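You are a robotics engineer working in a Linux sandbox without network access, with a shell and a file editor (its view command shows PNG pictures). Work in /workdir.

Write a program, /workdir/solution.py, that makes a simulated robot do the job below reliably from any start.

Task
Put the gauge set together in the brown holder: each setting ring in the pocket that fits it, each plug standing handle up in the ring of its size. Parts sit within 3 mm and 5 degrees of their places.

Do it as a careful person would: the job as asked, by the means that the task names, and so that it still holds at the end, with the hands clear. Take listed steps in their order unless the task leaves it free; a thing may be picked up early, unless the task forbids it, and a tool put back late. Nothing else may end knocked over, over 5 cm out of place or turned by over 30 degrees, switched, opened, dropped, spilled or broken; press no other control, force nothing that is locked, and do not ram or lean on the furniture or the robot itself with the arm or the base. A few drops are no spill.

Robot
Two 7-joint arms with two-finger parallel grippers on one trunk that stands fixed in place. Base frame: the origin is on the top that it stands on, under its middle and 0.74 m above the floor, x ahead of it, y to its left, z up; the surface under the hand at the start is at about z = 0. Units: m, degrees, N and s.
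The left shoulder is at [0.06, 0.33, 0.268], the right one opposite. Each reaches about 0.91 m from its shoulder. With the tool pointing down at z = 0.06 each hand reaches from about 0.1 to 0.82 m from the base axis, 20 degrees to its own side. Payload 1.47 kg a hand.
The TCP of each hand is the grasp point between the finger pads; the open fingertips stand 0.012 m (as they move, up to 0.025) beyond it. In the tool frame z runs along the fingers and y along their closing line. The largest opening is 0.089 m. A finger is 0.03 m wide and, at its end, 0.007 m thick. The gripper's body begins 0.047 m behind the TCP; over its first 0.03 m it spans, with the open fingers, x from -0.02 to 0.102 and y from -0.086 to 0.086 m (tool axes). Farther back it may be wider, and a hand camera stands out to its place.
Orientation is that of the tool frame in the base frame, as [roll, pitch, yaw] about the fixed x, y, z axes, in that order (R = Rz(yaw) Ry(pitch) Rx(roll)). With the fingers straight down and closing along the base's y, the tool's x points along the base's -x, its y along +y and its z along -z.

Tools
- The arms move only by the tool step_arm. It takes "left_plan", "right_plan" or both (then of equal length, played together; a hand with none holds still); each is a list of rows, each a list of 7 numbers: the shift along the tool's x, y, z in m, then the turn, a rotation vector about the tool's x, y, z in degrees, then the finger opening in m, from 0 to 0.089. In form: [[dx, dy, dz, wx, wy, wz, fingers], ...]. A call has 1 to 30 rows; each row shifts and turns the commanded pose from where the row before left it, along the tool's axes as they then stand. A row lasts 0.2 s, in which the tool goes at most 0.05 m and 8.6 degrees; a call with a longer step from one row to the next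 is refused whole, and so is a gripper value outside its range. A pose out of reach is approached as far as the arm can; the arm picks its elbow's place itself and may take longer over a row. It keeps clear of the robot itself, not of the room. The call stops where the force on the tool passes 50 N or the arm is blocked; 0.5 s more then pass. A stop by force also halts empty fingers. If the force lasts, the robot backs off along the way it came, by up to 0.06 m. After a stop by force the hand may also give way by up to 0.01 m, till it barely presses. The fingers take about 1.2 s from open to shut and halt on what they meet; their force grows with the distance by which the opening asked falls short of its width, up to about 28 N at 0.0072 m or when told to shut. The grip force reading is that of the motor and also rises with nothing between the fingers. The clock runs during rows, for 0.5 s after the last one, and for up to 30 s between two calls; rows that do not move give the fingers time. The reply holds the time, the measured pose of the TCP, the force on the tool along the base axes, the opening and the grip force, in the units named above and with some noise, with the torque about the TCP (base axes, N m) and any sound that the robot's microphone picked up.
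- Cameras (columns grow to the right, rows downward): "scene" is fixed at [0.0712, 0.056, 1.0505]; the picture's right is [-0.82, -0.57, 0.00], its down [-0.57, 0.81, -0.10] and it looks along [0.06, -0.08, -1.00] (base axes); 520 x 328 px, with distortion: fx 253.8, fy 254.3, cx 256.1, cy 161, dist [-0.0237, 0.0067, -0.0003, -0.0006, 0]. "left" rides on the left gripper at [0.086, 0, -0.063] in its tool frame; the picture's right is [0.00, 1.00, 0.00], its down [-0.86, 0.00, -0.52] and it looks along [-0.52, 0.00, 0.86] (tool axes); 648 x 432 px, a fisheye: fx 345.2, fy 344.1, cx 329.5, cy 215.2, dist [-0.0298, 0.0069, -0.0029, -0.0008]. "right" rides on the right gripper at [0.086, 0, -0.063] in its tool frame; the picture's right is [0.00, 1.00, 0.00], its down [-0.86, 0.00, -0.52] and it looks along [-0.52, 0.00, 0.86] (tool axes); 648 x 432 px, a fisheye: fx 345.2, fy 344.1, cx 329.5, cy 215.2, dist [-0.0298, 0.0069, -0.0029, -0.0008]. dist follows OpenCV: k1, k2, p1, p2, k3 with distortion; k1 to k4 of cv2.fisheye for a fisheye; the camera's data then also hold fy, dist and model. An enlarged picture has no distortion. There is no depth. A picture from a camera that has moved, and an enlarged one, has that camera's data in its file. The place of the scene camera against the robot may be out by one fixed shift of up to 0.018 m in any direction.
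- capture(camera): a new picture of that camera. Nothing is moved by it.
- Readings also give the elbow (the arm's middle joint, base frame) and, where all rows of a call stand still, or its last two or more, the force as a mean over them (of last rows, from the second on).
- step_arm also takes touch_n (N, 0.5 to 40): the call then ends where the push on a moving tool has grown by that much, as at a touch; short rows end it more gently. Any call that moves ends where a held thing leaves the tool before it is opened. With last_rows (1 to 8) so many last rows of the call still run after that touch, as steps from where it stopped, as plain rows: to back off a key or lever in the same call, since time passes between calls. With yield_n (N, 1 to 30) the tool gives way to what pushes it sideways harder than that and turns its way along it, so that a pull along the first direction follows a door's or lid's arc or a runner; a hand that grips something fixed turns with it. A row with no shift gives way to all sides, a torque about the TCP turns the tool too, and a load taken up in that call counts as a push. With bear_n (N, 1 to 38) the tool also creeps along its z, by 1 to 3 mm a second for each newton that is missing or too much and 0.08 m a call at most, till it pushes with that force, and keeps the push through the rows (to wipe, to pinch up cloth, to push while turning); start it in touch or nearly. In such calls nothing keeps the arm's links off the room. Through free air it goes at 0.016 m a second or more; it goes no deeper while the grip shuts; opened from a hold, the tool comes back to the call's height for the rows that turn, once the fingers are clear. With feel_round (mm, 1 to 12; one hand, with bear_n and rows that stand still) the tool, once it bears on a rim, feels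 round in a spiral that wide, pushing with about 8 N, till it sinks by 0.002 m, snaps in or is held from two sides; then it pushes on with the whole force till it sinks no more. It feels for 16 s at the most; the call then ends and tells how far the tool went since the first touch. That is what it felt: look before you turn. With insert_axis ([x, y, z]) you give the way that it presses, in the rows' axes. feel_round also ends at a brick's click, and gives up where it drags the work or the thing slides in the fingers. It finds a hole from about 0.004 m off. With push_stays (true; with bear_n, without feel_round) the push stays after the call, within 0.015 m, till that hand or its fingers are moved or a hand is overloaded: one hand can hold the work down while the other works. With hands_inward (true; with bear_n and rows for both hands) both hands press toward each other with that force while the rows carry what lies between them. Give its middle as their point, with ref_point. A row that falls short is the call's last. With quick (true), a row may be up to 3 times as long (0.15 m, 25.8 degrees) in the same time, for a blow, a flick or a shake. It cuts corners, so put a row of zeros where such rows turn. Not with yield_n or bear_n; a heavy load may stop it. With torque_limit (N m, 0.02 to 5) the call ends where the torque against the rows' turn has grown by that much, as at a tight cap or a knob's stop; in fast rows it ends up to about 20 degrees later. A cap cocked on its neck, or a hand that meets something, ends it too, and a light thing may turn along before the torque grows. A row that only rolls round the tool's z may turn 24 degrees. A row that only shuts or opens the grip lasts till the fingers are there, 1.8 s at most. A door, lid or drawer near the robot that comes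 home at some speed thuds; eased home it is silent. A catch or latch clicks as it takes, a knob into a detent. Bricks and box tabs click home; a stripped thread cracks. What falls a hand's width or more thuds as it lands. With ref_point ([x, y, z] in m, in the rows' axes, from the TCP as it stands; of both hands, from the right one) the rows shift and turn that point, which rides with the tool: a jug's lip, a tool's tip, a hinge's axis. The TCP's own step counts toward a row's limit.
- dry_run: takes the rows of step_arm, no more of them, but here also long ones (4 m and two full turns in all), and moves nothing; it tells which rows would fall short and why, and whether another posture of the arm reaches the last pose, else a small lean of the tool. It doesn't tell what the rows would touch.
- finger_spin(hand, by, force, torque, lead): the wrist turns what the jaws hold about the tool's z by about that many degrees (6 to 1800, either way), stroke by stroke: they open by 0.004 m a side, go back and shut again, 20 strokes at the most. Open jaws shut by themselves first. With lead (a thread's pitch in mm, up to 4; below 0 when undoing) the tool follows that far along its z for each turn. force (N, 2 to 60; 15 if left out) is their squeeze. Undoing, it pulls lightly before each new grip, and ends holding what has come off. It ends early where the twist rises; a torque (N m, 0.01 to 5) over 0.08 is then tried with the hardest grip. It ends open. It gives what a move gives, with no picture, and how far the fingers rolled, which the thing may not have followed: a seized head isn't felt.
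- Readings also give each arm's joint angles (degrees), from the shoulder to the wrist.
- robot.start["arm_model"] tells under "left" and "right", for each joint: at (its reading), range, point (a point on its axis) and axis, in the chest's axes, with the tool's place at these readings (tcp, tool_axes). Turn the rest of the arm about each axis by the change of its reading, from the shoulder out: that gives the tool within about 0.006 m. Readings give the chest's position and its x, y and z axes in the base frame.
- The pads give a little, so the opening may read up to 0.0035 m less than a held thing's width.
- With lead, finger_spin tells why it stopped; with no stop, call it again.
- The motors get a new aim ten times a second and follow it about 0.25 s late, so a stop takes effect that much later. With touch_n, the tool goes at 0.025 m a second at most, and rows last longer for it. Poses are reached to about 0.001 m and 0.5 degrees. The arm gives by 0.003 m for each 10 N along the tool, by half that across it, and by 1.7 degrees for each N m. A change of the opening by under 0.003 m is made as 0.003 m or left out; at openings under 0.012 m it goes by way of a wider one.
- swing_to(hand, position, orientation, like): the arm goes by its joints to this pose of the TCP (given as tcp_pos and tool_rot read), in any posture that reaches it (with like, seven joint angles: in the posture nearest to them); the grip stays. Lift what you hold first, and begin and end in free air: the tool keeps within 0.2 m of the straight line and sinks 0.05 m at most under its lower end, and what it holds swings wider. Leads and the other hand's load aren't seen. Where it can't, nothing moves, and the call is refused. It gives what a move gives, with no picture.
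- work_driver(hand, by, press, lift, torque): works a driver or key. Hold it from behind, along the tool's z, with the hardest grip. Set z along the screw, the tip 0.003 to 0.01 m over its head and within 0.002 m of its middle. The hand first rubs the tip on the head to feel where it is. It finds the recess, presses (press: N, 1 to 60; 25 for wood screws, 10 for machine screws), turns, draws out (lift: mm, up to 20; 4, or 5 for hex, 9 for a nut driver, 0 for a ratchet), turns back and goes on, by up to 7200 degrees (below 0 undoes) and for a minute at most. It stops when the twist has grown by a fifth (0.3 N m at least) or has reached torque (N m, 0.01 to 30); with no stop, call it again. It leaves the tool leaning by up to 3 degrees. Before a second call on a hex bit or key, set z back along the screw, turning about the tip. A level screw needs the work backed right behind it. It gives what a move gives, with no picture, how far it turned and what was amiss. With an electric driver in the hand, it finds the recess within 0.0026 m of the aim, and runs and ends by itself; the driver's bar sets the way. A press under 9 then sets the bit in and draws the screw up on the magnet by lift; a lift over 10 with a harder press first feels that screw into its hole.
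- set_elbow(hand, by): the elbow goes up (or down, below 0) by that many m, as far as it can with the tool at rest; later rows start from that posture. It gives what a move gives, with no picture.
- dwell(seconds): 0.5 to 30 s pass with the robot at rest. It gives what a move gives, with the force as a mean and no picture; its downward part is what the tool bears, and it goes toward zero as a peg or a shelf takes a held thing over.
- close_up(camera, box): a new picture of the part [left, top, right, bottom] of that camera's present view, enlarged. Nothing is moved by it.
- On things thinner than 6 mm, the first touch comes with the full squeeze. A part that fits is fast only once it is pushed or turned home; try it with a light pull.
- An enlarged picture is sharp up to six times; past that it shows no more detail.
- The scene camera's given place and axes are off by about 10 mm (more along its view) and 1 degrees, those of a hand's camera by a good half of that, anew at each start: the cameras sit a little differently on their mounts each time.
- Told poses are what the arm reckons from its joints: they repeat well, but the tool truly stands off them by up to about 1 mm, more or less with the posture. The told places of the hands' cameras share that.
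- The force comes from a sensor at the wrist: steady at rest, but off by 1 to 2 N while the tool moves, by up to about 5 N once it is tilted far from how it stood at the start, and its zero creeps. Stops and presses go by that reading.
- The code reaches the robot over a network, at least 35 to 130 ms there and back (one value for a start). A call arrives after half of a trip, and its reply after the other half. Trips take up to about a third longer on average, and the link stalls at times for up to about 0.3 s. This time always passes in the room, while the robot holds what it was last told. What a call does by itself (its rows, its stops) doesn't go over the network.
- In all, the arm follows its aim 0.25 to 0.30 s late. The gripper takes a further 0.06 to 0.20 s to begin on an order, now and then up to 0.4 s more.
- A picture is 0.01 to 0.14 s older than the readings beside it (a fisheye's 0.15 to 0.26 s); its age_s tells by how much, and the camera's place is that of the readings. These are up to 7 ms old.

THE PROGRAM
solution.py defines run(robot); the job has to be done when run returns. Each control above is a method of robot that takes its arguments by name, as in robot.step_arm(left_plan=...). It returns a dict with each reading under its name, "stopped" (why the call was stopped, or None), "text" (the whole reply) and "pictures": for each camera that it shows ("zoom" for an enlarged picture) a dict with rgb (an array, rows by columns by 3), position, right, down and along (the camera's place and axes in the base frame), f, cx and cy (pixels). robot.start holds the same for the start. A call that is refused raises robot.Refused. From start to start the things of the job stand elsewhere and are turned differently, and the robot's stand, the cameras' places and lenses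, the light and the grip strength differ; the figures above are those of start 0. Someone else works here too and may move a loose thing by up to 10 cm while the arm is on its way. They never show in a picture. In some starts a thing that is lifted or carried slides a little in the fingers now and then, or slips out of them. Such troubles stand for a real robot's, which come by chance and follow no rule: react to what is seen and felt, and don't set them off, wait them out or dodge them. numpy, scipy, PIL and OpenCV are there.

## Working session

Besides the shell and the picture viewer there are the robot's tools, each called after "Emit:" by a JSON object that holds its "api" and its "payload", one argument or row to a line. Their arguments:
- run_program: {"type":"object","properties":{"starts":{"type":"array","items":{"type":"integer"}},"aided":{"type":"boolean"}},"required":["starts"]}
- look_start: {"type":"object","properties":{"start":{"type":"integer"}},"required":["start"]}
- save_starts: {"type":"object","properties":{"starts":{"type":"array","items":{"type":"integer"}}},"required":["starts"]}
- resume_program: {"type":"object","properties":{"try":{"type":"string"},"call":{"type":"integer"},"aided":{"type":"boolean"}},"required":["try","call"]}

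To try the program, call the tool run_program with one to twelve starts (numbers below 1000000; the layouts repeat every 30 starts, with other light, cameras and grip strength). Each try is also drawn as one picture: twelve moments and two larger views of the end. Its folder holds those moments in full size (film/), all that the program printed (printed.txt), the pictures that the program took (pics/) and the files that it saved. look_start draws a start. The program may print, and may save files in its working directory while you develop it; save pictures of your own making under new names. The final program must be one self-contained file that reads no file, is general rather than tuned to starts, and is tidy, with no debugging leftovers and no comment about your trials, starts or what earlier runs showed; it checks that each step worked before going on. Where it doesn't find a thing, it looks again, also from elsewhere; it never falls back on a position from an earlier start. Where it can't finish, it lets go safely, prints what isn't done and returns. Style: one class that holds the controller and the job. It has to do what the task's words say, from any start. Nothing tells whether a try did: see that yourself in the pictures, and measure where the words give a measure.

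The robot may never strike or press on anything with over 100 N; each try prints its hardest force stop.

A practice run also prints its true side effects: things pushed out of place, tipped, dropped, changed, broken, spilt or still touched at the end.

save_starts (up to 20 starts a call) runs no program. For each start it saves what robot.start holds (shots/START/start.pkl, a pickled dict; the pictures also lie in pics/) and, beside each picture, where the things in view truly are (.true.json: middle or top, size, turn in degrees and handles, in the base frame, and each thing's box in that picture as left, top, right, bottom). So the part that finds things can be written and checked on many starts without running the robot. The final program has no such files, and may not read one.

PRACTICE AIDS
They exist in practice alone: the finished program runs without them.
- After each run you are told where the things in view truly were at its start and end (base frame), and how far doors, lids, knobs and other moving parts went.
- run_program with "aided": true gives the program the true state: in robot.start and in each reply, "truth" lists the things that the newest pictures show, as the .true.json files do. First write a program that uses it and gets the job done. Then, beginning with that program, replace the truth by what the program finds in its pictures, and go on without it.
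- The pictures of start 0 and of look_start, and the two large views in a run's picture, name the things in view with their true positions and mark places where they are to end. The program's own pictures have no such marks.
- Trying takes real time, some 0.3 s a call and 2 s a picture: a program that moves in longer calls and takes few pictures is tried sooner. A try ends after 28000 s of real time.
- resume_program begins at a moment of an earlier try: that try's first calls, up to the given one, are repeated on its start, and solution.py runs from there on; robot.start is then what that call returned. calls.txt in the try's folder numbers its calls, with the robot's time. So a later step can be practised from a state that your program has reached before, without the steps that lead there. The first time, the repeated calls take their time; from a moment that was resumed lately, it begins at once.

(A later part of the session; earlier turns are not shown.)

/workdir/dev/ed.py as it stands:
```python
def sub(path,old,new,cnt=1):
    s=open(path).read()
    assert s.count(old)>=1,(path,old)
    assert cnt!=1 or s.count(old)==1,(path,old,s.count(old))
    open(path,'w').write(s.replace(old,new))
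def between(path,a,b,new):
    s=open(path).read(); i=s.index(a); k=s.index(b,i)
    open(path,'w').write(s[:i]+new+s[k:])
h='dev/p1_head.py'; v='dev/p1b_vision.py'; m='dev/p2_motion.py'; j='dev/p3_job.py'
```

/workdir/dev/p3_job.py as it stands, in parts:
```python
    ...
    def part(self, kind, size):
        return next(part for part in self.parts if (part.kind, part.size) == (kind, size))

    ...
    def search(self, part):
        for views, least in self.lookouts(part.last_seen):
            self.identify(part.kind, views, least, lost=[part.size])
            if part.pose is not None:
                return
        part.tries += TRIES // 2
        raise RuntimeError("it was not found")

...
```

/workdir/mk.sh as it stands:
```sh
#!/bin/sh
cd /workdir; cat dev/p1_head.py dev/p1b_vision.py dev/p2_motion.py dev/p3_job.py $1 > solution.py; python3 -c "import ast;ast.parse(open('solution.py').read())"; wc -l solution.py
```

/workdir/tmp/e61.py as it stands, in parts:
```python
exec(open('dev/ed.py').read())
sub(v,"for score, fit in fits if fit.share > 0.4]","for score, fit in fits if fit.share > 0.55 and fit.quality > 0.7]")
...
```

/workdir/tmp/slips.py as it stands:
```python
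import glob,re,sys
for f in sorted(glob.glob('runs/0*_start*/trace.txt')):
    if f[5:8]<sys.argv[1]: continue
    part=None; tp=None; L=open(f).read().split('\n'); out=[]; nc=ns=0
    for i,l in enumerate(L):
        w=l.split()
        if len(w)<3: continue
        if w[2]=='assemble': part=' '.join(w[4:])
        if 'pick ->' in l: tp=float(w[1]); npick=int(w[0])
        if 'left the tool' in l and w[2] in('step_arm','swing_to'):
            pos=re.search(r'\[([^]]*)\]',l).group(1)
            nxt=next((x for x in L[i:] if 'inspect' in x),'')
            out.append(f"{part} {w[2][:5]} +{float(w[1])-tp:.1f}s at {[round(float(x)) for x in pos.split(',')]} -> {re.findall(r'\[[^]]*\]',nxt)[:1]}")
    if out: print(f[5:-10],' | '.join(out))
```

Emit:
{"api": "run_program", "payload": {
  "starts": [126,110,111,116],
  "aided": true
}}

```text
start 126: the program crashed; ended at 245 s after 197 calls; force stops 0; side effects: none; picture: runs/025_start126/film.png
truly, at the start (base frame, m): setting ring middle [0.4, 0.036, 0.009], turned 173.0 degrees; setting plug middle [0.373, -0.451, 0.043], turned -92.0 degrees; setting ring middle [0.143, -0.009, 0.009], turned 59.0 degrees; setting plug middle [0.369, -0.551, 0.043], turned -92.0 degrees; setting ring middle [0.312, 0.083, 0.009], turned 149.0 degrees; setting plug middle [0.375, -0.405, 0.043], turned -92.0 degrees; setting ring middle [0.387, -0.104, 0.009], turned -90.0 degrees; setting plug middle [0.188, -0.307, 0.035], turned -135.0 degrees; setting ring middle [0.352, 0.174, 0.009], turned 37.0 degrees; setting plug middle [0.473, -0.478, 0.035], turned -2.0 degrees; inner link middle [0.39, 0.35, 0.015], turned -94.0 degrees; outer plate middle [0.315, 0.349, 0.022], turned -90.0 degrees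; stock tub middle [0.6, -0.025, 0.03], turned -87.0 degrees; inner link middle [0.46, 0.41, 0.015], turned -88.0 degrees; outer plate middle [0.255, 0.349, 0.022], turned -90.0 degrees; plate rest middle [0.285, 0.405, 0.01], turned -90.0 degrees
truly, at the end (base frame, m): setting ring middle [0.4, 0.036, 0.009], turned 173.0 degrees; setting plug middle [0.373, -0.451, 0.043], turned -92.0 degrees; setting ring middle [0.143, -0.009, 0.009], turned 59.0 degrees; setting plug middle [0.369, -0.551, 0.043], turned -92.0 degrees; setting ring middle [0.312, 0.083, 0.009], turned 149.0 degrees; setting plug middle [0.375, -0.405, 0.043], turned -92.0 degrees; setting ring middle [0.387, -0.104, 0.009], turned -90.0 degrees; setting plug middle [0.188, -0.307, 0.035], turned -135.0 degrees; setting ring middle [0.352, 0.174, 0.009], turned 37.0 degrees; setting plug middle [0.473, -0.478, 0.035], turned -2.0 degrees; gauge stand middle [0.371, -0.501, 0.012], turned -92.0 degrees
Traceback (most recent call last):
  File "solution.py", line 1745, in run
    try: j.run()
         ~~~~~^^
  File "solution.py", line 1653, in run
    if not self.attempt(self.name(part), self.assemble, part):
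           ~~~~~~~~~~~~^^^^^^^^^^^^^^^^^^^^^^^^^^^^^^^^^^^^^^
  File "solution.py", line 1620, in attempt
    step(*arguments)
    ~~~~^^^^^^^^^^^^
  File "solution.py", line 1759, in _edge_assemble
    try: plan=self.pick(part)
              ~~~~~~~~~^^^^^^
  File "solution.py", line 1703, in g
    try: r=f(self,*a,**k)
           ~^^^^^^^^^^^^^
  File "solution.py", line 1405, in pick
    plan = part.grasp = self.reach_for(part)
                        ~~~~~~~~~~~~~~^^^^^^
  File "solution.py", line 1380, in reach_for
    plan = self.plan_grasp(part)
  File "solution.py", line 1703, in g
    try: r=f(self,*a,**k)
           ~^^^^^^^^^^^^^
  File "solution.py", line 1329, in plan_grasp
    for grasps in self.grasps(part):
                  ~~~~~~~~~~~^^^^^^
  File "solution.py", line 1251, in grasps
    for pitch, cost in PITCHES["lying " * lying + part.kind]:
                               ~~~~~~~~~^~~~~~~
TypeError: can't multiply sequence by non-int of type 'numpy.bool'

start 110: the program crashed; ended at 219 s after 186 calls; force stops 0; side effects: none; picture: runs/025_start110/film.png
truly, at the start (base frame, m): setting ring middle [0.381, -0.059, 0.009], turned -154.0 degrees; setting plug middle [0.436, -0.304, 0.043], turned -89.0 degrees; setting ring middle [0.33, -0.129, 0.009], turned 13.0 degrees; setting plug middle [0.437, -0.404, 0.043], turned -89.0 degrees; setting ring middle [0.442, -0.129, 0.009], turned -104.0 degrees; setting plug middle [0.436, -0.258, 0.043], turned -89.0 degrees; setting ring middle [0.018, 0.103, 0.009], turned -83.0 degrees; setting plug middle [0.37, -0.337, 0.035], turned -31.0 degrees; setting ring middle [0.336, 0.148, 0.009], turned 90.0 degrees; setting plug middle [0.357, -0.43, 0.035], turned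 51.0 degrees; stock tub middle [0.55, 0.075, 0.03], turned -87.0 degrees; gauge stand middle [0.437, -0.354, 0.012], turned -89.0 degrees; inner link middle [0.34, 0.45, 0.015], turned -94.0 degrees; outer plate middle [0.265, 0.449, 0.022], turned -90.0 degrees
truly, at the end (base frame, m): setting ring middle [0.381, -0.059, 0.009], turned -154.0 degrees; setting plug middle [0.436, -0.304, 0.043], turned -89.0 degrees; setting ring middle [0.33, -0.129, 0.009], turned 13.0 degrees; setting plug middle [0.437, -0.404, 0.043], turned -89.0 degrees; setting ring middle [0.442, -0.129, 0.009], turned -104.0 degrees; setting plug middle [0.436, -0.258, 0.043], turned -89.0 degrees; setting ring middle [0.018, 0.103, 0.009], turned -83.0 degrees; setting plug middle [0.37, -0.337, 0.035], turned -31.0 degrees; setting ring middle [0.336, 0.148, 0.009], turned 90.0 degrees; setting plug middle [0.357, -0.43, 0.035], turned 51.0 degrees; gauge stand middle [0.437, -0.354, 0.012], turned -89.0 degrees; stock tub middle [0.55, 0.075, 0.03], turned -87.0 degrees
Traceback (most recent call last):
  File "solution.py", line 1745, in run
    try: j.run()
         ~~~~~^^
  File "solution.py", line 1653, in run
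    if not self.attempt(self.name(part), self.assemble, part):
           ~~~~~~~~~~~~^^^^^^^^^^^^^^^^^^^^^^^^^^^^^^^^^^^^^^
  File "solution.py", line 1620, in attempt
    step(*arguments)
    ~~~~^^^^^^^^^^^^
  File "solution.py", line 1759, in _edge_assemble
    try: plan=self.pick(part)
              ~~~~~~~~~^^^^^^
  File "solution.py", line 1703, in g
    try: r=f(self,*a,**k)
           ~^^^^^^^^^^^^^
  File "solution.py", line 1405, in pick
    plan = part.grasp = self.reach_for(part)
                        ~~~~~~~~~~~~~~^^^^^^
  File "solution.py", line 1380, in reach_for
    plan = self.plan_grasp(part)
  File "solution.py", line 1703, in g
    try: r=f(self,*a,**k)
           ~^^^^^^^^^^^^^
  File "solution.py", line 1329, in plan_grasp
    for grasps in self.grasps(part):
                  ~~~~~~~~~~~^^^^^^
  File "solution.py", line 1251, in grasps
    for pitch, cost in PITCHES["lying " * lying + part.kind]:
                               ~~~~~~~~~^~~~~~~
TypeError: can't multiply sequence by non-int of type 'numpy.bool'

start 111: the program crashed; ended at 227 s after 183 calls; force stops 0; side effects: none; picture: runs/025_start111/film.png
truly, at the start (base frame, m): setting ring middle [0.066, -0.064, 0.009], turned -61.0 degrees; setting plug middle [0.372, -0.522, 0.043], turned -97.0 degrees; setting ring middle [0.164, 0.109, 0.009], turned 5.0 degrees; setting plug middle [0.361, -0.622, 0.043], turned -97.0 degrees; setting ring middle [0.491, 0.013, 0.009], turned -112.0 degrees; setting plug middle [0.377, -0.477, 0.043], turned -97.0 degrees; setting ring middle [0.19, -0.165, 0.009], turned 51.0 degrees; setting plug middle [0.357, -0.24, 0.035], turned 95.0 degrees; setting ring middle [0.324, -0.021, 0.009], turned 179.0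 degrees; setting plug middle [0.474, -0.437, 0.035], turned -5.0 degrees; inner link middle [0.39, 0.25, 0.015], turned -94.0 degrees; outer plate middle [0.315, 0.249, 0.022], turned -90.0 degrees; inner link middle [0.46, 0.31, 0.015], turned -88.0 degrees; stock tub middle [0.6, -0.125, 0.03], turned -87.0 degrees; gauge stand middle [0.366, -0.572, 0.012], turned -97.0 degrees; outer plate middle [0.255, 0.249, 0.022], turned -90.0 degrees
truly, at the end (base frame, m): setting ring middle [0.066, -0.064, 0.009], turned -61.0 degrees; setting plug middle [0.372, -0.522, 0.043], turned -97.0 degrees; setting ring middle [0.164, 0.109, 0.009], turned 5.0 degrees; setting plug middle [0.361, -0.622, 0.043], turned -97.0 degrees; setting ring middle [0.491, 0.013, 0.009], turned -112.0 degrees; setting plug middle [0.377, -0.477, 0.043], turned -97.0 degrees; setting ring middle [0.19, -0.165, 0.009], turned 51.0 degrees; setting plug middle [0.357, -0.24, 0.035], turned 95.0 degrees; setting ring middle [0.324, -0.021, 0.009], turned 179.0 degrees; setting plug middle [0.474, -0.437, 0.035], turned -5.0 degrees; gauge stand middle [0.366, -0.572, 0.012], turned -97.0 degrees
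Traceback (most recent call last):
  File "solution.py", line 1745, in run
    try: j.run()
         ~~~~~^^
  File "solution.py", line 1653, in run
    if not self.attempt(self.name(part), self.assemble, part):
           ~~~~~~~~~~~~^^^^^^^^^^^^^^^^^^^^^^^^^^^^^^^^^^^^^^
  File "solution.py", line 1620, in attempt
    step(*arguments)
    ~~~~^^^^^^^^^^^^
  File "solution.py", line 1759, in _edge_assemble
    try: plan=self.pick(part)
              ~~~~~~~~~^^^^^^
  File "solution.py", line 1703, in g
    try: r=f(self,*a,**k)
           ~^^^^^^^^^^^^^
  File "solution.py", line 1405, in pick
    plan = part.grasp = self.reach_for(part)
                        ~~~~~~~~~~~~~~^^^^^^
  File "solution.py", line 1380, in reach_for
    plan = self.plan_grasp(part)
  File "solution.py", line 1703, in g
    try: r=f(self,*a,**k)
           ~^^^^^^^^^^^^^
  File "solution.py", line 1329, in plan_grasp
    for grasps in self.grasps(part):
                  ~~~~~~~~~~~^^^^^^
  File "solution.py", line 1251, in grasps
    for pitch, cost in PITCHES["lying " * lying + part.kind]:
                               ~~~~~~~~~^~~~~~~
TypeError: can't multiply sequence by non-int of type 'numpy.bool'

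start 116: the program crashed; ended at 234 s after 185 calls; force stops 0; side effects: none; picture: runs/025_start116/film.png
truly, at the start (base frame, m): setting ring middle [0.313, 0.129, 0.009], turned -130.0 degrees; setting plug middle [0.306, -0.253, 0.043], turned -104.0 degrees; setting ring middle [0.379, 0.222, 0.009], turned -14.0 degrees; setting plug middle [0.282, -0.35, 0.043], turned -104.0 degrees; setting ring middle [0.355, -0.039, 0.009], turned 7.0 degrees; setting plug middle [0.317, -0.208, 0.043], turned -104.0 degrees; setting ring middle [0.079, 0.166, 0.009], turned 139.0 degrees; setting plug middle [0.466, -0.217, 0.035], turned 148.0 degrees; setting ring middle [0.196, 0.292, 0.009], turned 16.0 degrees; setting plug middle [0.141, -0.451, 0.035], turned 94.0 degrees; stock tub middle [0.5, 0.075, 0.03], turned -87.0 degrees; inner link middle [0.36, 0.51, 0.015], turned -88.0 degrees; inner link middle [0.29, 0.45, 0.015], turned -94.0 degrees; outer plate middle [0.215, 0.449, 0.022], turned -90.0 degrees; inner link middle [0.29, 0.57, 0.015], turned -87.0 degrees; outer plate middle [0.215, 0.561, 0.022], turned -90.0 degrees
truly, at the end (base frame, m): setting ring middle [0.313, 0.129, 0.009], turned -130.0 degrees; setting plug middle [0.306, -0.253, 0.043], turned -104.0 degrees; setting ring middle [0.379, 0.222, 0.009], turned -14.0 degrees; setting plug middle [0.282, -0.35, 0.043], turned -104.0 degrees; setting ring middle [0.355, -0.039, 0.009], turned 7.0 degrees; setting plug middle [0.317, -0.208, 0.043], turned -104.0 degrees; setting ring middle [0.079, 0.166, 0.009], turned 139.0 degrees; setting plug middle [0.466, -0.217, 0.035], turned 148.0 degrees; setting ring middle [0.196, 0.292, 0.009], turned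 16.0 degrees; setting plug middle [0.141, -0.451, 0.035], turned 94.0 degrees; gauge stand middle [0.294, -0.302, 0.012], turned -104.0 degrees; stock tub middle [0.5, 0.075, 0.03], turned -87.0 degrees
Traceback (most recent call last):
  File "solution.py", line 1745, in run
    try: j.run()
         ~~~~~^^
  File "solution.py", line 1653, in run
    if not self.attempt(self.name(part), self.assemble, part):
           ~~~~~~~~~~~~^^^^^^^^^^^^^^^^^^^^^^^^^^^^^^^^^^^^^^
  File "solution.py", line 1620, in attempt
    step(*arguments)
    ~~~~^^^^^^^^^^^^
  File "solution.py", line 1759, in _edge_assemble
    try: plan=self.pick(part)
              ~~~~~~~~~^^^^^^
  File "solution.py", line 1703, in g
    try: r=f(self,*a,**k)
           ~^^^^^^^^^^^^^
  File "solution.py", line 1405, in pick
    plan = part.grasp = self.reach_for(part)
                        ~~~~~~~~~~~~~~^^^^^^
  File "solution.py", line 1380, in reach_for
    plan = self.plan_grasp(part)
  File "solution.py", line 1703, in g
    try: r=f(self,*a,**k)
           ~^^^^^^^^^^^^^
  File "solution.py", line 1329, in plan_grasp
    for grasps in self.grasps(part):
                  ~~~~~~~~~~~^^^^^^
  File "solution.py", line 1251, in grasps
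    for pitch, cost in PITCHES["lying " * lying + part.kind]:
                               ~~~~~~~~~^~~~~~~
TypeError: can't multiply sequence by non-int of type 'numpy.bool'
```

```bash
cd /workdir && cat > tmp/e62.py <<'E'
exec(open('dev/ed.py').read())
sub(j,'PITCHES["lying " * lying + part.kind]','PITCHES[f"lying {part.kind}" if lying else part.kind]')
E
python3 tmp/e62.py && ./mk.sh "dev/trace.py dev/edge.py" && cat tmp/t48.py | head -40
```

```text
1773 solution.py
import sys; sys.path.insert(0,'dev')
from lib import *
ns=build(); globals().update(ns)
st=pickle.load(open('shots/27/start.pkl','rb')); j=GaugeSetJob(Record(start=st,Refused=Exception))
L=pickle.load(open('runs/022_start57/log.pkl','rb'))
j.pockets=L['pockets']; j.terrain=L['terrain']; j.table=L['table']
for p in j.parts: p.pose=(j.seat(p),np.eye(3))
p=j.part('plug',4); p.pose=(np.array([0.1496,-0.3739,0]),turn(np.radians(2)*UP))
for k in range(12):
    r=j.plan_grasp(p); r.outcome='unreached'; p.plans.append(r); h=r.hand
    q,ok=j.inverse(h,r.pose[0][None],r.pose[1][None],r.posture[None])
    print(f"{r.cost:.0f} z{np.round(r.pose[1][:,2],2)} pitch {np.degrees(np.arcsin(r.pose[1][2,0])):.0f} aside {r.aside} open {r.opening:.3f} cl{j.clearances(h,q)[0][0]*1000:.0f} q {np.round(np.degrees(q[0]))}")
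```

Emit:
{"api": "run_program", "payload": {
  "starts": [126,110,111],
  "aided": true
}}

```text
start 126: the program ran to its end; ended at 782 s after 562 calls; force stops 0; side effects: none; picture: runs/026_start126/film.png
truly, at the start (base frame, m): setting ring middle [0.4, 0.036, 0.009], turned 173.0 degrees; setting plug middle [0.373, -0.451, 0.043], turned -92.0 degrees; setting ring middle [0.143, -0.009, 0.009], turned 59.0 degrees; setting plug middle [0.369, -0.551, 0.043], turned -92.0 degrees; setting ring middle [0.312, 0.083, 0.009], turned 149.0 degrees; setting plug middle [0.375, -0.405, 0.043], turned -92.0 degrees; setting ring middle [0.387, -0.104, 0.009], turned -90.0 degrees; setting plug middle [0.188, -0.307, 0.035], turned -135.0 degrees; setting ring middle [0.352, 0.174, 0.009], turned 37.0 degrees; setting plug middle [0.473, -0.478, 0.035], turned -2.0 degrees; inner link middle [0.39, 0.35, 0.015], turned -94.0 degrees; outer plate middle [0.315, 0.349, 0.022], turned -90.0 degrees; stock tub middle [0.6, -0.025, 0.03], turned -87.0 degrees; inner link middle [0.46, 0.41, 0.015], turned -88.0 degrees; outer plate middle [0.255, 0.349, 0.022], turned -90.0 degrees; plate rest middle [0.285, 0.405, 0.01], turned -90.0 degrees
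truly, at the end (base frame, m): setting ring middle [0.276, -0.036, 0.021], turned -174.0 degrees; setting plug middle [0.373, -0.451, 0.043], turned -92.0 degrees; setting ring middle [0.275, -0.091, 0.021], turned -63.0 degrees; setting plug middle [0.369, -0.551, 0.043], turned -92.0 degrees; setting ring middle [0.275, -0.151, 0.021], turned -57.0 degrees; setting plug middle [0.375, -0.405, 0.043], turned -92.0 degrees; setting ring middle [0.275, -0.219, 0.021], turned -79.0 degrees; setting plug middle [0.188, -0.307, 0.035], turned -135.0 degrees; setting ring middle [0.276, -0.292, 0.021], turned -25.0 degrees; setting plug middle [0.473, -0.478, 0.035], turned -2.0 degrees
Trouble with the 8 mm ring: it is no longer where it was.
All rings and plugs are in place.

start 110: the program ran to its end; ended at 821 s after 593 calls; force stops 0; side effects: none; picture: runs/026_start110/film.png
truly, at the start (base frame, m): setting ring middle [0.381, -0.059, 0.009], turned -154.0 degrees; setting plug middle [0.436, -0.304, 0.043], turned -89.0 degrees; setting ring middle [0.33, -0.129, 0.009], turned 13.0 degrees; setting plug middle [0.437, -0.404, 0.043], turned -89.0 degrees; setting ring middle [0.442, -0.129, 0.009], turned -104.0 degrees; setting plug middle [0.436, -0.258, 0.043], turned -89.0 degrees; setting ring middle [0.018, 0.103, 0.009], turned -83.0 degrees; setting plug middle [0.37, -0.337, 0.035], turned -31.0 degrees; setting ring middle [0.336, 0.148, 0.009], turned 90.0 degrees; setting plug middle [0.357, -0.43, 0.035], turned 51.0 degrees; stock tub middle [0.55, 0.075, 0.03], turned -87.0 degrees; gauge stand middle [0.437, -0.354, 0.012], turned -89.0 degrees; inner link middle [0.34, 0.45, 0.015], turned -94.0 degrees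; outer plate middle [0.265, 0.449, 0.022], turned -90.0 degrees
truly, at the end (base frame, m): setting ring middle [0.225, 0.064, 0.021], turned -126.0 degrees; setting plug middle [0.436, -0.304, 0.043], turned -89.0 degrees; setting ring middle [0.225, 0.009, 0.021], turned 38.0 degrees; setting plug middle [0.437, -0.404, 0.043], turned -89.0 degrees; setting ring middle [0.226, -0.052, 0.021], turned -10.0 degrees; setting plug middle [0.436, -0.258, 0.043], turned -89.0 degrees; setting ring middle [0.226, -0.119, 0.021], turned -94.0 degrees; setting plug middle [0.37, -0.337, 0.035], turned -31.0 degrees; setting ring middle [0.225, -0.191, 0.021], turned 120.0 degrees; setting plug middle [0.357, -0.43, 0.035], turned 51.0 degrees
All rings and plugs are in place.

start 111: the program ran to its end; ended at 852 s after 600 calls; force stops 0; side effects: none; picture: runs/026_start111/film.png
truly, at the start (base frame, m): setting ring middle [0.066, -0.064, 0.009], turned -61.0 degrees; setting plug middle [0.372, -0.522, 0.043], turned -97.0 degrees; setting ring middle [0.164, 0.109, 0.009], turned 5.0 degrees; setting plug middle [0.361, -0.622, 0.043], turned -97.0 degrees; setting ring middle [0.491, 0.013, 0.009], turned -112.0 degrees; setting plug middle [0.377, -0.477, 0.043], turned -97.0 degrees; setting ring middle [0.19, -0.165, 0.009], turned 51.0 degrees; setting plug middle [0.357, -0.24, 0.035], turned 95.0 degrees; setting ring middle [0.324, -0.021, 0.009], turned 179.0 degrees; setting plug middle [0.474, -0.437, 0.035], turned -5.0 degrees; inner link middle [0.39, 0.25, 0.015], turned -94.0 degrees; outer plate middle [0.315, 0.249, 0.022], turned -90.0 degrees; inner link middle [0.46, 0.31, 0.015], turned -88.0 degrees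; stock tub middle [0.6, -0.125, 0.03], turned -87.0 degrees; gauge stand middle [0.366, -0.572, 0.012], turned -97.0 degrees; outer plate middle [0.255, 0.249, 0.022], turned -90.0 degrees
truly, at the end (base frame, m): setting ring middle [0.276, -0.136, 0.021], turned -90.0 degrees; setting plug middle [0.372, -0.522, 0.043], turned -97.0 degrees; setting ring middle [0.275, -0.191, 0.021], turned -118.0 degrees; setting plug middle [0.361, -0.622, 0.043], turned -97.0 degrees; setting ring middle [0.275, -0.252, 0.021], turned 33.0 degrees; setting plug middle [0.377, -0.477, 0.043], turned -97.0 degrees; setting ring middle [0.275, -0.319, 0.021], turned 122.0 degrees; setting plug middle [0.357, -0.24, 0.035], turned 95.0 degrees; setting ring middle [0.275, -0.393, 0.021], turned -94.0 degrees; setting plug middle [0.474, -0.437, 0.035], turned -5.0 degrees
Trouble with the 8 mm ring: it is no longer where it was.
Trouble with the 20 mm ring: a finger met something on the way down.
All rings and plugs are in place.
```

```bash
cd /workdir && for r in 126 111; do echo == $r; awk '/TEST EDGE/{f=1} f' runs/026_start$r/trace.txt | grep -vE "measure ring. q0\.[0-5]|low_path|sits|sight_seat|measure_grip|insert|dry|carry|step_arm .*touch_n': [23]" | sed 's/ size \[[^]]*\]//' | cut -c1-190 | awk '{k=$3 $4; if(k!=p||$3!="measure")print; p=k}' | head -75; done
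```

```text
== 126
263  336.4  TEST EDGE [435.0, 50.0, 0.0]
263  336.4  assemble the 12 mm ring
263  336.4    search [ 0.43471303  0.04955334 -0.00052556]
268  342.5      measure ring1 q0.94 sh[1. 1.] at [442.4, 54.3, 19.0] tilt 90.0 err [-0.4, 0.8, -0.0] true tilt 90
268  342.5      inspect ring 1.64 [426.8, 45.3, 19.0] [-0.9 -0.5 -0. ]
273  349.1        measure ring1 q0.96 sh[1. 1.] at [442.2, 54.2, 19.9] tilt 90.1 err [-0.5, 0.7, 0.9] true tilt 90
274  349.1    plan_grasp -> right cost 25.5 direct False stands True w 0.038 open 0.064 aside 0.0 z [ 0.73  0.42 -0.53] q [ 72.   9.  -3. 159.  45. -49. -10.]
281  362.3    measure ring1 q0.96 sh[1. 1.] at [441.6, 54.0, 20.7] tilt 90.0 err [-1.2, 0.5, 1.7] true tilt 90
283  367.8    step_arm right {'touch_n': 4} [414.8, 38.5, 31.5] F [0.3, 0.4, -0.4] w 0.0641  [] 
284  367.8    measure ring1 q0.98 sh[1. 1.] at [441.1, 53.7, 19.8] tilt 90.0 err [-1.7, 0.2, 0.8] true tilt 90
285  370.2    pick -> right cost 25.5 direct False q [ 62.  43.  -3. 144.  27. -63.   5.] w 0.0372 grip [6.2, 0.0, 32.0]
285  370.2    set_aside right
295  386.1  assemble the 12 mm ring
295  386.1    plan_grasp -> left cost 0.4 direct True stands True w 0.038 open 0.064 aside 0.0 z [ 0. -0. -1.] q [ 36.   4.   9. 122.  -1.  54. -30.]
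304  401.6    measure ring1 q0.73 sh[1.   0.92] at [393.7, 1.3, 0.0] tilt 0.0 err [-0.3, 0.3, 0.0] true tilt 0
306  407.4    step_arm left {'touch_n': 4} [393.5, 1.9, 32.3] F [-0.2, 0.5, -0.5] w 0.0641  [] 
307  407.4    measure ring1 q0.76 sh[1. 1.] at [393.4, 1.4, 0.0] tilt 0.0 err [-0.6, 0.4, 0.0] true tilt 0
308  409.8    pick -> left cost 0.4 direct True q [ 35.  19.   9. 129.  -6.  32. -26.] w 0.0381 grip [0.4, 0.0, 32.3]
322  425.3    measure ring1 q0.75 sh[0.98 0.96] at [274.9, -89.6, 12.0] tilt 0.0 err [-0.1, 1.4, 0.0] true tilt 0
322  425.3  plan_grasp -> left cost 25.2 direct False stands True w 0.044 open 0.070 aside 0.0 z [-0.26  0.46 -0.85] q [ 34.  17.  17. 106.  -9.  90.  -5.]
328  431.7  measure ring2 q0.77 sh[1.   0.96] at [312.5, 83.9, 0.0] tilt 0.0 err [0.5, 0.9, 0.0] true tilt 0
330  437.7  step_arm left {'touch_n': 4} [318.8, 73.6, 29.7] F [-0.1, 0.9, 0.0] w 0.07  [] 
331  437.7  measure ring2 q0.63 sh[0.67 1.  ] at [310.7, 86.8, 0.1] tilt 0.0 err [-1.3, 3.8, 0.1] true tilt 0
332  439.2  step_arm left {'touch_n': 4} [316.7, 76.4, 29.5] F [-0.2, 0.7, -0.6] w 0.07  [] 
333  441.0  pick -> left cost 25.2 direct False q [ 36.  24.  13. 122. -12.  67.  -3.] w 0.0437 grip [5.4, -0.0, 31.3]
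343  459.2  TEST EDGE [205.0, 95.0, 0.0]
343  459.2  assemble the 16 mm ring
343  459.2    search [ 0.20505846  0.09547769 -0.00322205]
348  463.7      measure ring2 q0.92 sh[1. 1.] at [196.3, 95.2, 22.6] tilt 90.1 err [0.3, 1.2, 0.6] true tilt 90
348  463.7      inspect ring 1.62 [214.3, 95.3, 22.6] [ 1.  0. -0.]
353  470.0        measure ring2 q0.95 sh[1. 1.] at [195.6, 95.3, 22.8] tilt 90.0 err [-0.4, 1.4, 0.8] true tilt 90
354  470.0    plan_grasp -> right cost 25.9 direct False stands True w 0.044 open 0.070 aside 0.0 z [-0.85 -0.   -0.53] q [  35.   37.   12.   88.   32.   99. -140.]
361  485.0    measure ring2 q0.96 sh[1. 1.] at [196.4, 95.9, 24.7] tilt 90.0 err [0.4, 1.9, 2.7] true tilt 90
363  490.3    step_arm right {'touch_n': 4} [227.1, 95.7, 35.9] F [0.3, -0.7, 0.1] w 0.07  [] 
364  490.3    measure ring2 q0.98 sh[1. 1.] at [196.1, 95.5, 23.6] tilt 90.0 err [0.1, 1.5, 1.6] true tilt 90
365  491.3    step_arm right {'touch_n': 4} [226.2, 95.6, 35.0] F [0.2, -0.5, 0.4] w 0.07  [] 
366  493.6    pick -> right cost 25.9 direct False q [  37.   45.   15.   98.   31.   82. -146.] w 0.0431 grip [6.2, 0.0, 31.6]
366  493.6    set_aside right
376  509.6  assemble the 16 mm ring
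376  509.6    plan_grasp -> left cost 0.4 direct True stands True w 0.044 open 0.070 aside 0.0 z [-0.  0. -1.] q [ 34.   4.  10. 122.  -1.  54. -15.]
383  519.3    measure ring2 q0.73 sh[1.   0.92] at [396.9, -0.9, 0.0] tilt 0.0 err [-0.1, 0.1, 0.0] true tilt 0
385  525.1    step_arm left {'touch_n': 4} [396.9, -0.5, 32.0] F [-0.5, 0.7, -0.4] w 0.07  [] 
386  525.1    measure ring2 q0.72 sh[1.   0.92] at [396.8, -0.1, 0.1] tilt 0.0 err [-0.2, 0.9, 0.1] true tilt 0
387  527.8    pick -> left cost 0.4 direct True q [ 35.  20.   9. 128.  -6.  33. -12.] w 0.0431 grip [-0.2, -0.0, 31.9]
401  543.2    measure ring2 q0.72 sh[0.98 0.92] at [275.1, -150.6, 12.0] tilt 0.0 err [0.1, 0.4, 0.0] true tilt 0
401  543.2  plan_grasp -> right cost 25.2 direct False stands True w 0.050 open 0.076 aside 0.0 z [-0.51  0.14 -0.85] q [ 18.  17.   3. 106.  17.  84.  30.]
408  553.1  measure ring3 q0.73 sh[1. 1.] at [386.3, -102.8, 0.1] tilt 0.0 err [-0.7, 1.2, 0.1] true tilt 0
410  559.0  step_arm right {'touch_n': 4} [397.5, -105.8, 28.3] F [0.1, -0.7, 0.4] w 0.0759  [] 
411  559.0  measure ring3 q0.63 sh[0.71 0.83] at [384.4, -102.4, 0.1] tilt 0.0 err [-2.6, 1.6, 0.1] true tilt 0
412  560.4  step_arm right {'touch_n': 4} [396.2, -105.6, 28.3] F [0.3, -0.5, 0.1] w 0.0759  [] 
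413  562.5  pick -> right cost 25.2 direct False q [ 20.  26.   4. 119.  20.  62.  25.] w 0.0496 grip [4.6, 0.0, 30.3]
423  579.0  TEST EDGE [420.0, -240.0, 0.0]
423  579.0  assemble the 20 mm ring
423  579.0    search [ 0.4199448  -0.23970321 -0.00342082]
428  583.4      measure ring3 q0.92 sh[1. 1.] at [420.4, -248.0, 25.5] tilt 90.1 err [0.1, 0.7, 0.5] true tilt 90
428  583.4      inspect ring 1.62 [415.8, -230.6, 25.5] [-0.3  1.  -0. ]
433  590.1        measure ring3 q0.93 sh[1. 1.] at [420.7, -248.3, 26.4] tilt 90.1 err [0.3, 0.3, 1.4] true tilt 90
434  590.1    plan_grasp -> left cost 25.5 direct False stands True w 0.050 open 0.076 aside 0.0 z [ 0.22 -0.82 -0.53] q [ 43.  27.  -3. 126. -52. -39.  26.]
442  606.2    measure ring3 q0.97 sh[1. 1.] at [420.7, -247.8, 27.2] tilt 89.9 err [0.3, 0.9, 2.2] true tilt 90
444  611.2    step_arm left {'touch_n': 4} [413.1, -219.8, 37.7] F [-1.0, 0.1, -0.6] w 0.0759  [] 
445  611.2    measure ring3 q0.96 sh[1. 1.] at [421.0, -248.2, 27.0] tilt 90.0 err [0.7, 0.4, 2.0] true tilt 90
446  613.5    pick -> left cost 25.5 direct False q [ 47.  51.  -2. 113. -38. -45.  13.] w 0.0487 grip [6.7, 0.0, 30.7]
446  613.5    set_aside left
456  631.1  assemble the 20 mm ring
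456  631.1    plan_grasp -> left cost 0.7 direct True stands True w 0.050 open 0.076 aside 0.0 z [ 0. -0. -1.] q [ 57.  -2. -15. 129.  -1.  53.  -3.]
462  638.3    measure ring3 q0.79 sh[1.   0.92] at [383.6, 34.2, 0.0] tilt 0.0 err [0.6, 0.2, 0.0] true tilt 0
464  644.1    step_arm left {'touch_n': 4} [383.3, 34.2, 30.5] F [-0.4, 0.6, -0.2] w 0.0756  [] 
465  644.1    measure ring3 q0.72 sh[1. 1.] at [383.2, 34.3, 0.1] tilt 0.0 err [0.2, 0.3, 0.1] true tilt 0
466  647.0    pick -> left cost 0.7 direct True q [ 43.  15.  -0. 136.   0.  30.  -3.] w 0.0501 grip [-0.1, -0.0, 30.4]
480  664.2    measure ring3 q0.74 sh[1.   0.92] at [275.3, -218.3, 12.0] tilt 0.0 err [0.3, 0.7, 0.0] true tilt 0
480  664.2  plan_grasp -> left cost 25.1 direct False stands True w 0.056 open 0.082 aside 0.0 z [-0.26  0.46 -0.85] q [ 47.  10.  -8. 115. -10.  85. -18.]
486  670.2  measure ring4 q0.69 sh[1.   0.79] at [352.2, 174.6, 0.1] tilt 0.0 err [0.2, 0.6, 0.1] true tilt 0
488  676.2  step_arm left {'touch_n': 4} [358.6, 164.6, 28.5] F [-0.4, 1.0, -0.2] w 0.0815  [] 
489  676.2  measure ring4 q0.67 sh[0.77 1.  ] at [351.0, 177.4, 0.2] tilt 0.0 err [-1.0, 3.4, 0.2] true tilt 0
490  677.8  step_arm left {'touch_n': 4} [357.3, 167.2, 28.4] F [-0.3, 1.0, -0.4] w 0.0815  [] 
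== 111
254  332.9  TEST EDGE [495.0, 200.0, 0.0]
254  332.9  assemble the 12 mm ring
254  332.9    search [ 0.4949      0.2003562  -0.00199155]
259  337.2      measure ring1 q0.88 sh[1. 1.] at [495.6, 208.5, 19.2] tilt 90.1 err [-0.3, -0.5, 0.2] true tilt 90
259  337.2      inspect ring 1.58 [495.7, 190.5, 19.2] [ 0. -1. -0.]
264  343.8        measure ring1 q0.93 sh[1. 1.] at [495.8, 209.0, 19.6] tilt 90.0 err [-0.2, -0.0, 0.6] true tilt 90
265  343.8    plan_grasp -> right cost 25.6 direct False stands True w 0.038 open 0.064 aside 0.0 z [-0.    0.85 -0.53] q [ 36.  47. -17.  88. -91. -60.  57.]
274  362.3    measure ring1 q0.98 sh[1. 1.] at [497.1, 208.4, 19.7] tilt 90.1 err [1.1, -0.6, 0.7] true tilt 90
276  367.7    step_arm right {'touch_n': 4} [496.8, 179.4, 30.7] F [0.8, -0.2, -0.4] w 0.0644  [] 
277  367.7    measure ring1 q0.96 sh[1. 1.] at [497.4, 208.0, 19.4] tilt 90.0 err [1.4, -1.0, 0.4] true tilt 90
278  368.7    step_arm right {'touch_n': 4} [497.0, 179.1, 30.8] F [0.7, -0.2, -0.4] w 0.0644  [] 
279  370.7    pick -> right cost 25.6 direct False q [ 35.  67.  -9.  74. -84. -53.  48.] w 0.0372 grip [5.7, 0.0, 30.5]
279  370.7    set_aside right
290  390.5  assemble the 12 mm ring
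290  390.5    plan_grasp -> left cost 0.5 direct True stands True w 0.038 open 0.064 aside 0.0 z [ 0. -0. -1.] q [ 42.  16.   6. 106.  -2.  58. -11.]
297  402.3    measure ring1 q0.77 sh[1.   0.96] at [427.1, -64.8, 0.0] tilt 0.0 err [0.1, -0.8, 0.0] true tilt 0
299  408.1    step_arm left {'touch_n': 4} [427.5, -64.9, 32.3] F [0.5, 0.1, 0.0] w 0.064  [] 
300  408.1    measure ring1 q0.77 sh[0.96 0.96] at [427.3, -64.4, 0.0] tilt 0.0 err [0.3, -0.4, 0.0] true tilt 0
301  410.5    pick -> left cost 0.5 direct True q [ 43.  29.   5. 112.  -4.  38. -10.] w 0.0376 grip [-0.6, 0.0, 32.3]
315  425.8    measure ring1 q0.74 sh[0.98 1.  ] at [275.2, -191.8, 12.0] tilt 0.0 err [0.2, -0.8, 0.0] true tilt 0
315  425.8  plan_grasp -> left cost 25.2 direct False stands True w 0.044 open 0.070 aside 0.0 z [ 0.14  0.51 -0.85] q [ 50.  35.   3.  80. -27.  87. -46.]
321  433.0  measure ring2 q0.79 sh[1.   0.96] at [490.5, 12.8, 0.0] tilt 0.0 err [-0.5, -0.2, 0.0] true tilt 0
323  439.0  step_arm left {'touch_n': 4} [487.2, 1.1, 30.0] F [0.3, 0.4, 0.2] w 0.0699  [] 
324  439.0  measure ring2 q0.65 sh[0.88 0.67] at [491.0, 13.1, 0.0] tilt 0.0 err [-0.0, 0.1, 0.0] true tilt 0
325  441.7  pick -> left cost 25.2 direct False q [ 47.  42.   2.  92. -30.  68. -40.] w 0.0435 grip [5.2, 0.0, 32.1]
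336  462.0  TEST EDGE [470.0, 180.0, 0.0]
336  462.0  assemble the 16 mm ring
336  462.0    search [0.4703107  0.18034923 0.00088715]
341  466.2      measure ring2 q0.89 sh[1.   0.92] at [472.6, 188.1, 22.5] tilt 90.0 err [0.6, 0.1, 0.5] true tilt 90
341  466.2      inspect ring 1.59 [472.6, 170.1, 22.5] [-0. -1. -0.]
346  472.7        measure ring2 q0.94 sh[1. 1.] at [472.5, 188.7, 22.5] tilt 90.0 err [0.5, 0.7, 0.5] true tilt 90
347  472.7    plan_grasp -> left cost 25.7 direct False stands True w 0.044 open 0.070 aside 0.0 z [-0.    0.85 -0.53] q [ 56.  36. -12.  89. -32. 100. 141.]
353  482.0    measure ring2 q0.90 sh[1.   0.92] at [472.9, 188.2, 22.9] tilt 90.0 err [0.9, 0.2, 0.9] true tilt 90
355  487.2    step_arm left {'touch_n': 4} [473.1, 158.4, 33.6] F [0.8, -0.1, 0.2] w 0.0699  [] 
356  487.2    measure ring2 q0.96 sh[1. 1.] at [473.3, 188.2, 24.4] tilt 89.9 err [1.3, 0.2, 2.4] true tilt 90
357  488.1    step_arm left {'touch_n': 4} [473.1, 158.7, 35.1] F [0.7, 0.0, 0.0] w 0.0699  [] 
358  489.9    pick -> left cost 25.7 direct False q [ 53.  44. -12.  99. -32.  82. 148.] w 0.0431 grip [6.5, -0.0, 30.7]
358  489.9    set_aside left
368  505.5  assemble the 16 mm ring
368  505.5    plan_grasp -> right cost 3.1 direct True stands True w 0.044 open 0.070 aside 0.0 z [ 0.  0. -1.] q [ 42.  12.   6. 112.  -2.  56. -26.]
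375  515.3    measure ring2 q0.76 sh[1. 1.] at [403.8, 52.7, 0.0] tilt 0.0 err [1.8, -0.3, 0.0] true tilt 0
377  521.0    step_arm right {'touch_n': 4} [403.6, 52.6, 32.0] F [0.0, 0.0, 0.2] w 0.0699  [] 
378  521.0    measure ring2 q0.75 sh[0.98 1.  ] at [403.6, 52.8, 0.1] tilt 0.0 err [1.6, -0.2, 0.1] true tilt 0
379  523.3    pick -> right cost 3.1 direct True q [ 42.  26.   7. 118.  -5.  37. -24.] w 0.0431 grip [0.3, 0.0, 31.9]
389  537.8    step_arm right {'bear_n': 6} [275.1, -251.8, 50.1] F [-3.8, -1.4, 6.5] w 0.0431  [] 
390  541.0    step_arm right {'bear_n': 6, 'feel_round': 4} [274.6, -252.4, 44.3] F [0.6, 0.1, -1.7] w 0.0431  12 (right hand): it sank and bears again, or is held from two sides [] 
395  545.6    measure ring2 q0.79 sh[1.   0.96] at [276.1, -252.2, 12.1] tilt 0.0 err [1.1, -0.2, 0.1] true tilt 0
395  545.6  plan_grasp -> right cost 26.4 direct False stands True w 0.050 open 0.076 aside 0.0 z [ 0.51 -0.14 -0.85] q [ 93. -51.   5. 169. -27.  76. -59.]
401  552.0  measure ring3 q0.75 sh[1. 1.] at [191.9, -164.6, 0.1] tilt 0.0 err [1.9, 0.4, 0.1] true tilt 0
403  557.9  step_arm right {'touch_n': 4} [180.9, -161.7, 28.4] F [0.4, -0.5, -0.2] w 0.076  [] 
405  559.4  step_arm right {'touch_n': 4} [185.3, -163.1, 28.3] F [-0.1, -0.5, -0.3] w 0.076  [] 
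406  561.2  pick -> right cost 26.4 direct False q [ 70. -19.   6. 178. -58.  36. -37.] w 0.05 grip [5.0, 0.0, 30.1]
416  579.0  TEST EDGE [400.0, -100.0, 0.0]
416  579.0  assemble the 20 mm ring
416  579.0    search [ 0.40028844 -0.10011073 -0.00382273]
421  584.4      measure ring3 q0.91 sh[1. 1.] at [393.3, -102.8, 25.8] tilt 90.0 err [1.0, 0.5, 0.8] true tilt 90
421  584.4      inspect ring 1.61 [410.7, -98.2, 25.8] [ 1.   0.3 -0. ]
426  590.7        measure ring3 q0.92 sh[1. 1.] at [393.4, -102.9, 26.0] tilt 90.0 err [1.1, 0.4, 1.0] true tilt 90
427  590.7    plan_grasp -> right cost 27.9 direct False stands True w 0.050 open 0.076 aside 0.0 z [-0.82 -0.21 -0.53] q [   8.   71.   51.   39.  -19.  135. -146.]
433  602.3    measure ring3 q0.98 sh[1. 1.] at [394.1, -102.5, 27.2] tilt 90.0 err [1.8, 0.7, 2.2] true tilt 90
435  606.9    step_arm right {'touch_n': 4} [422.8, -95.1, 56.2] F [0.5, 0.4, 1.2] w 0.0756  14 (right hand): the force on the tool changed by as much as was asked [] 
435  606.9    !! a finger met something on the way down
435  606.9  recover 
437  608.6  recover 
437  608.6  assemble the 20 mm ring
437  608.6    plan_grasp -> left cost 31.2 direct False stands False w 0.018 open 0.044 aside 0.0 z [-0. -0. -1.] q [ 47.  19.   4. 104.  -2.  58. -23.]
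444  619.8    measure ring3 q0.99 sh[1. 1.] at [392.7, -103.7, 26.1] tilt 90.0 err [0.4, -0.4, 1.1] true tilt 90
446  625.0    step_arm left {'touch_n': 4} [401.5, -101.2, 36.1] F [0.4, 0.2, 0.2] w 0.0445  [] 
447  625.0    measure ring3 q0.94 sh[1.   0.83] at [392.9, -103.7, 25.6] tilt 90.0 err [0.6, -0.5, 0.6] true tilt 90
448  626.8    pick -> left cost 31.2 direct False q [ 47.  30.   5. 109.  -4.  40. -21.] w 0.0181 grip [0.3, 0.0, 35.5]
448  626.8    set_aside left
458  641.2  assemble the 20 mm ring
458  641.2    search [0.40511145 0.05498287 0.00105135]
464  648.6      measure ring3 q0.89 sh[1. 1.] at [416.3, 54.5, 25.8] tilt 90.1 err [1.5, 0.1, 0.8] true tilt 90
464  648.6      inspect ring 1.59 [400.7, 45.6, 25.8] [-0.9 -0.5 -0. ]
```

```bash
cd /workdir && cp -r dev tmp/dev_bak5; python3 tmp/slips.py 019 | cut -c1-520
```

```text
019_start44 16 mm ring step_ +2.3s at [192, 302, 123] -> ['[169.0, 312.8, 23.6]'] | 16 mm ring swing +8.3s at [293, 41, 255] -> ['[313.7, 427.5, 18.0]']
019_start46 12 mm ring step_ +1.6s at [190, 243, 116] -> ['[191.1, 239.8, 18.0]'] | 12 mm ring step_ +1.6s at [190, 240, 120] -> ['[190.5, 239.1, 18.0]'] | 20 mm ring step_ +1.7s at [139, 6, 126] -> ['[138.9, 7.3, 18.0]'] | 20 mm ring step_ +3.6s at [199, -94, 124] -> ['[169.8, -43.4, 25.6]']
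019_start59 8 mm ring step_ +4.5s at [274, -135, 128] -> ['[232.1, 1.4, 18.0]'] | 20 mm ring step_ +1.7s at [129, 163, 130] -> ['[122.5, 162.8, 24.4]']
020_start14 8 mm ring step_ +1.7s at [385, 309, 128] -> ['[382.3, 319.2, 18.0]']
020_start29 25 mm ring step_ +1.6s at [375, 78, 109] -> ['[373.0, 76.9, 23.3]'] | 8 mm plug step_ +6.4s at [326, -217, 159] -> ['[376.4, -160.9, 9.0]']
020_start9 8 mm ring step_ +1.6s at [210, 163, 127] -> ['[210.7, 163.9, 18.0]']
022_start57 16 mm ring step_ +1.7s at [402, -185, 126] -> ['[400.4, -186.4, 18.0]'] | 25 mm ring step_ +2.0s at [366, -22, 127] -> ['[359.2, -25.2, 18.0]']
022_start70 16 mm plug step_ +1.5s at [176, -391, 146] -> ['[173.4, -393.0, 54.0]']
022_start80 25 mm ring step_ +1.8s at [336, 147, 120] -> ['[334.6, 145.4, 18.0]']
022_start81 25 mm ring step_ +4.2s at [310, -126, 125] -> ['[319.2, -89.6, 30.5]'] | 25 mm ring step_ +1.8s at [321, -84, 122] -> ['[324.2, -91.1, 33.0]'] | 25 mm plug step_ +4.7s at [364, -412, 159] -> ['[356.8, -364.2, 9.0]'] | 25 mm plug step_ +1.9s at [351, -361, 123] -> ['[349.6, -360.0, 9.0]'] | 25 mm plug step_ +1.8s at [377, -384, 128] -> ['[372.5, -381.8, 9.0]']
023_start31 16 mm plug step_ +1.5s at [282, -419, 143] -> ['[281.4, -424.1, 54.0]']
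023_start37 8 mm ring step_ +1.5s at [143, -56, 106] -> ['[144.0, -58.0, 18.0]'] | 8 mm ring step_ +1.9s at [144, -58, 129] -> ['[558.9, -40.6, 21.6]'] | 16 mm ring step_ +3.4s at [360, -218, 128] -> ['[394.6, -244.3, 18.0]']
023_start45 16 mm ring step_ +1.4s at [53, 206, 110] -> ['[58.6, 213.8, 23.1]'] | 25 mm ring step_ +1.6s at [340, 194, 126] -> ['[341.3, 194.7, 21.2]'] | 16 mm plug step_ +3.9s at [236, -108, 161] -> ['[178.4, -189.2, 9.0]']
023_start52 12 mm ring step_ +4.6s at [197, -72, 126] -> ['[176.1, -38.5, 18.0]']
023_start57 12 mm ring step_ +1.5s at [139, -16, 115] -> ['[137.4, -15.1, 18.0]']
023_start63 8 mm ring swing +6.9s at [258, 161, 264] -> ['[243.7, 149.3, 26.1]'] | 8 mm ring step_ +1.5s at [243, 152, 112] -> ['[242.0, 151.2, 18.0]'] | 20 mm plug step_ +1.6s at [186, -557, 148] -> ['[188.1, -556.0, 54.0]']
023_start76 20 mm ring step_ +1.4s at [140, 4, 114] -> ['[137.6, 3.1, 18.0]'] | 25 mm ring step_ +4.3s at [297, -8, 126] -> ['[290.7, 30.5, 26.5]'] | 20 mm plug step_ +3.7s at [421, -448, 159] -> ['[452.3, -491.4, 54.0]']
024_start113 20 mm ring step_ +3.6s at [330, -159, 125] -> ['[361.6, -155.5, 18.0]']
024_start117 8 mm ring step_ +6.1s at [225, 15, 65] -> ['[222.8, 13.1, 31.4]'] | 25 mm plug step_ +7.2s at [345, -96, 159] -> ['[322.4, -127.9, 54.0]']
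024_start124 25 mm ring step_ +4.2s at [148, -67, 125] -> ['[136.0, -34.1, 18.0]'] | 25 mm ring step_ +1.7s at [135, -36, 114] -> ['[136.0, -34.3, 18.0]']
```

```bash
cd /workdir && cat > tmp/t54.py <<'E'
import glob,re,sys
tot=sw=0
for f in sorted(glob.glob('runs/02[2-4]_start*/trace.txt')):
    L=open(f).read().split('\n'); last=None; part=None; buf=[]
    for l in L:
        w=l.split()
        if len(w)<3: continue
        if w[2]=='assemble': part=' '.join(w[4:])
        if 'pick ->' in l: pick=l; buf=[]
        if 'low_path' in l: buf.append(l)
        if 'carry ->' in l:
            tot+=1
            if not buf or 'True' not in buf[-1]:
                sw+=1; print(f[5:-10],part,len(buf),'|',re.search(r'(right|left) cost.*q \[[^]]*\]',pick).group(0),'|',l.split('->')[1])
            buf=[]
print(tot,sw)
E
python3 tmp/t54.py
```

```text
022_start56 25 mm plug 24 | right cost 4.9 direct True q [  -7.  -20.  -38.  165.  158.  -34. -119.] |  True q [  94.  -27.  -31.  151.  163.  -54. -120.]
022_start64 20 mm ring 14 | left cost 7.1 direct True q [166.  -1. -79. 156. 176. -23. -14.] |  True q [ 53.  53.  41.  66. 147. -72.   1.]
022_start64 25 mm plug 24 | right cost 4.8 direct True q [-13. -13. -49. 157. 162. -33. -58.] |  True q [ 71. -26. -32. 150. 164. -53. -54.]
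022_start70 12 mm plug 24 | right cost 1.4 direct True q [-54. -31.  -8. 174.  -7.  38. -26.] |  True q [ 66. -26.   2. 154.   1.  53. -22.]
022_start80 20 mm ring 14 | left cost 2.3 direct True q [ 123.  -22.  -32.  176.  -27.   25. -138.] |  True q [ 77.   9.  -7. 124.   2.  47. -21.]
023_start63 20 mm plug 24 | right cost 3.1 direct True q [-59. -23.  -3. 170.  -2.  33. -61.] |  True q [ 34. -62.  21. 170.  19.  71. -38.]
024_start110 20 mm ring 14 | left cost 2.3 direct True q [ 122.  -22.  -31.  176.  -27.   25. -138.] |  True q [ 78.   9.  -9. 124.   2.  47. -36.]
024_start116 25 mm plug 24 | right cost 4.9 direct True q [  -6.  -21.  -38.  165.  157.  -34. -122.] |  True q [  94.  -27.  -31.  151.  163.  -54. -119.]
024_start124 20 mm ring 14 | left cost 7.1 direct True q [177.  -2. -89. 156. 174. -24. -12.] |  True q [ 52.  53.  43.  66. 145. -73.   3.]
024_start124 25 mm plug 24 | right cost 4.8 direct True q [-13. -13. -49. 157. 162. -32. -59.] |  True q [ 70. -26. -31. 150. 164. -53. -53.]
024_start130 12 mm plug 24 | right cost 1.3 direct True q [-54. -32.  -8. 174.  -7.  38. -30.] |  True q [ 66. -27.   2. 154.   1.  52. -22.]
301 11
```

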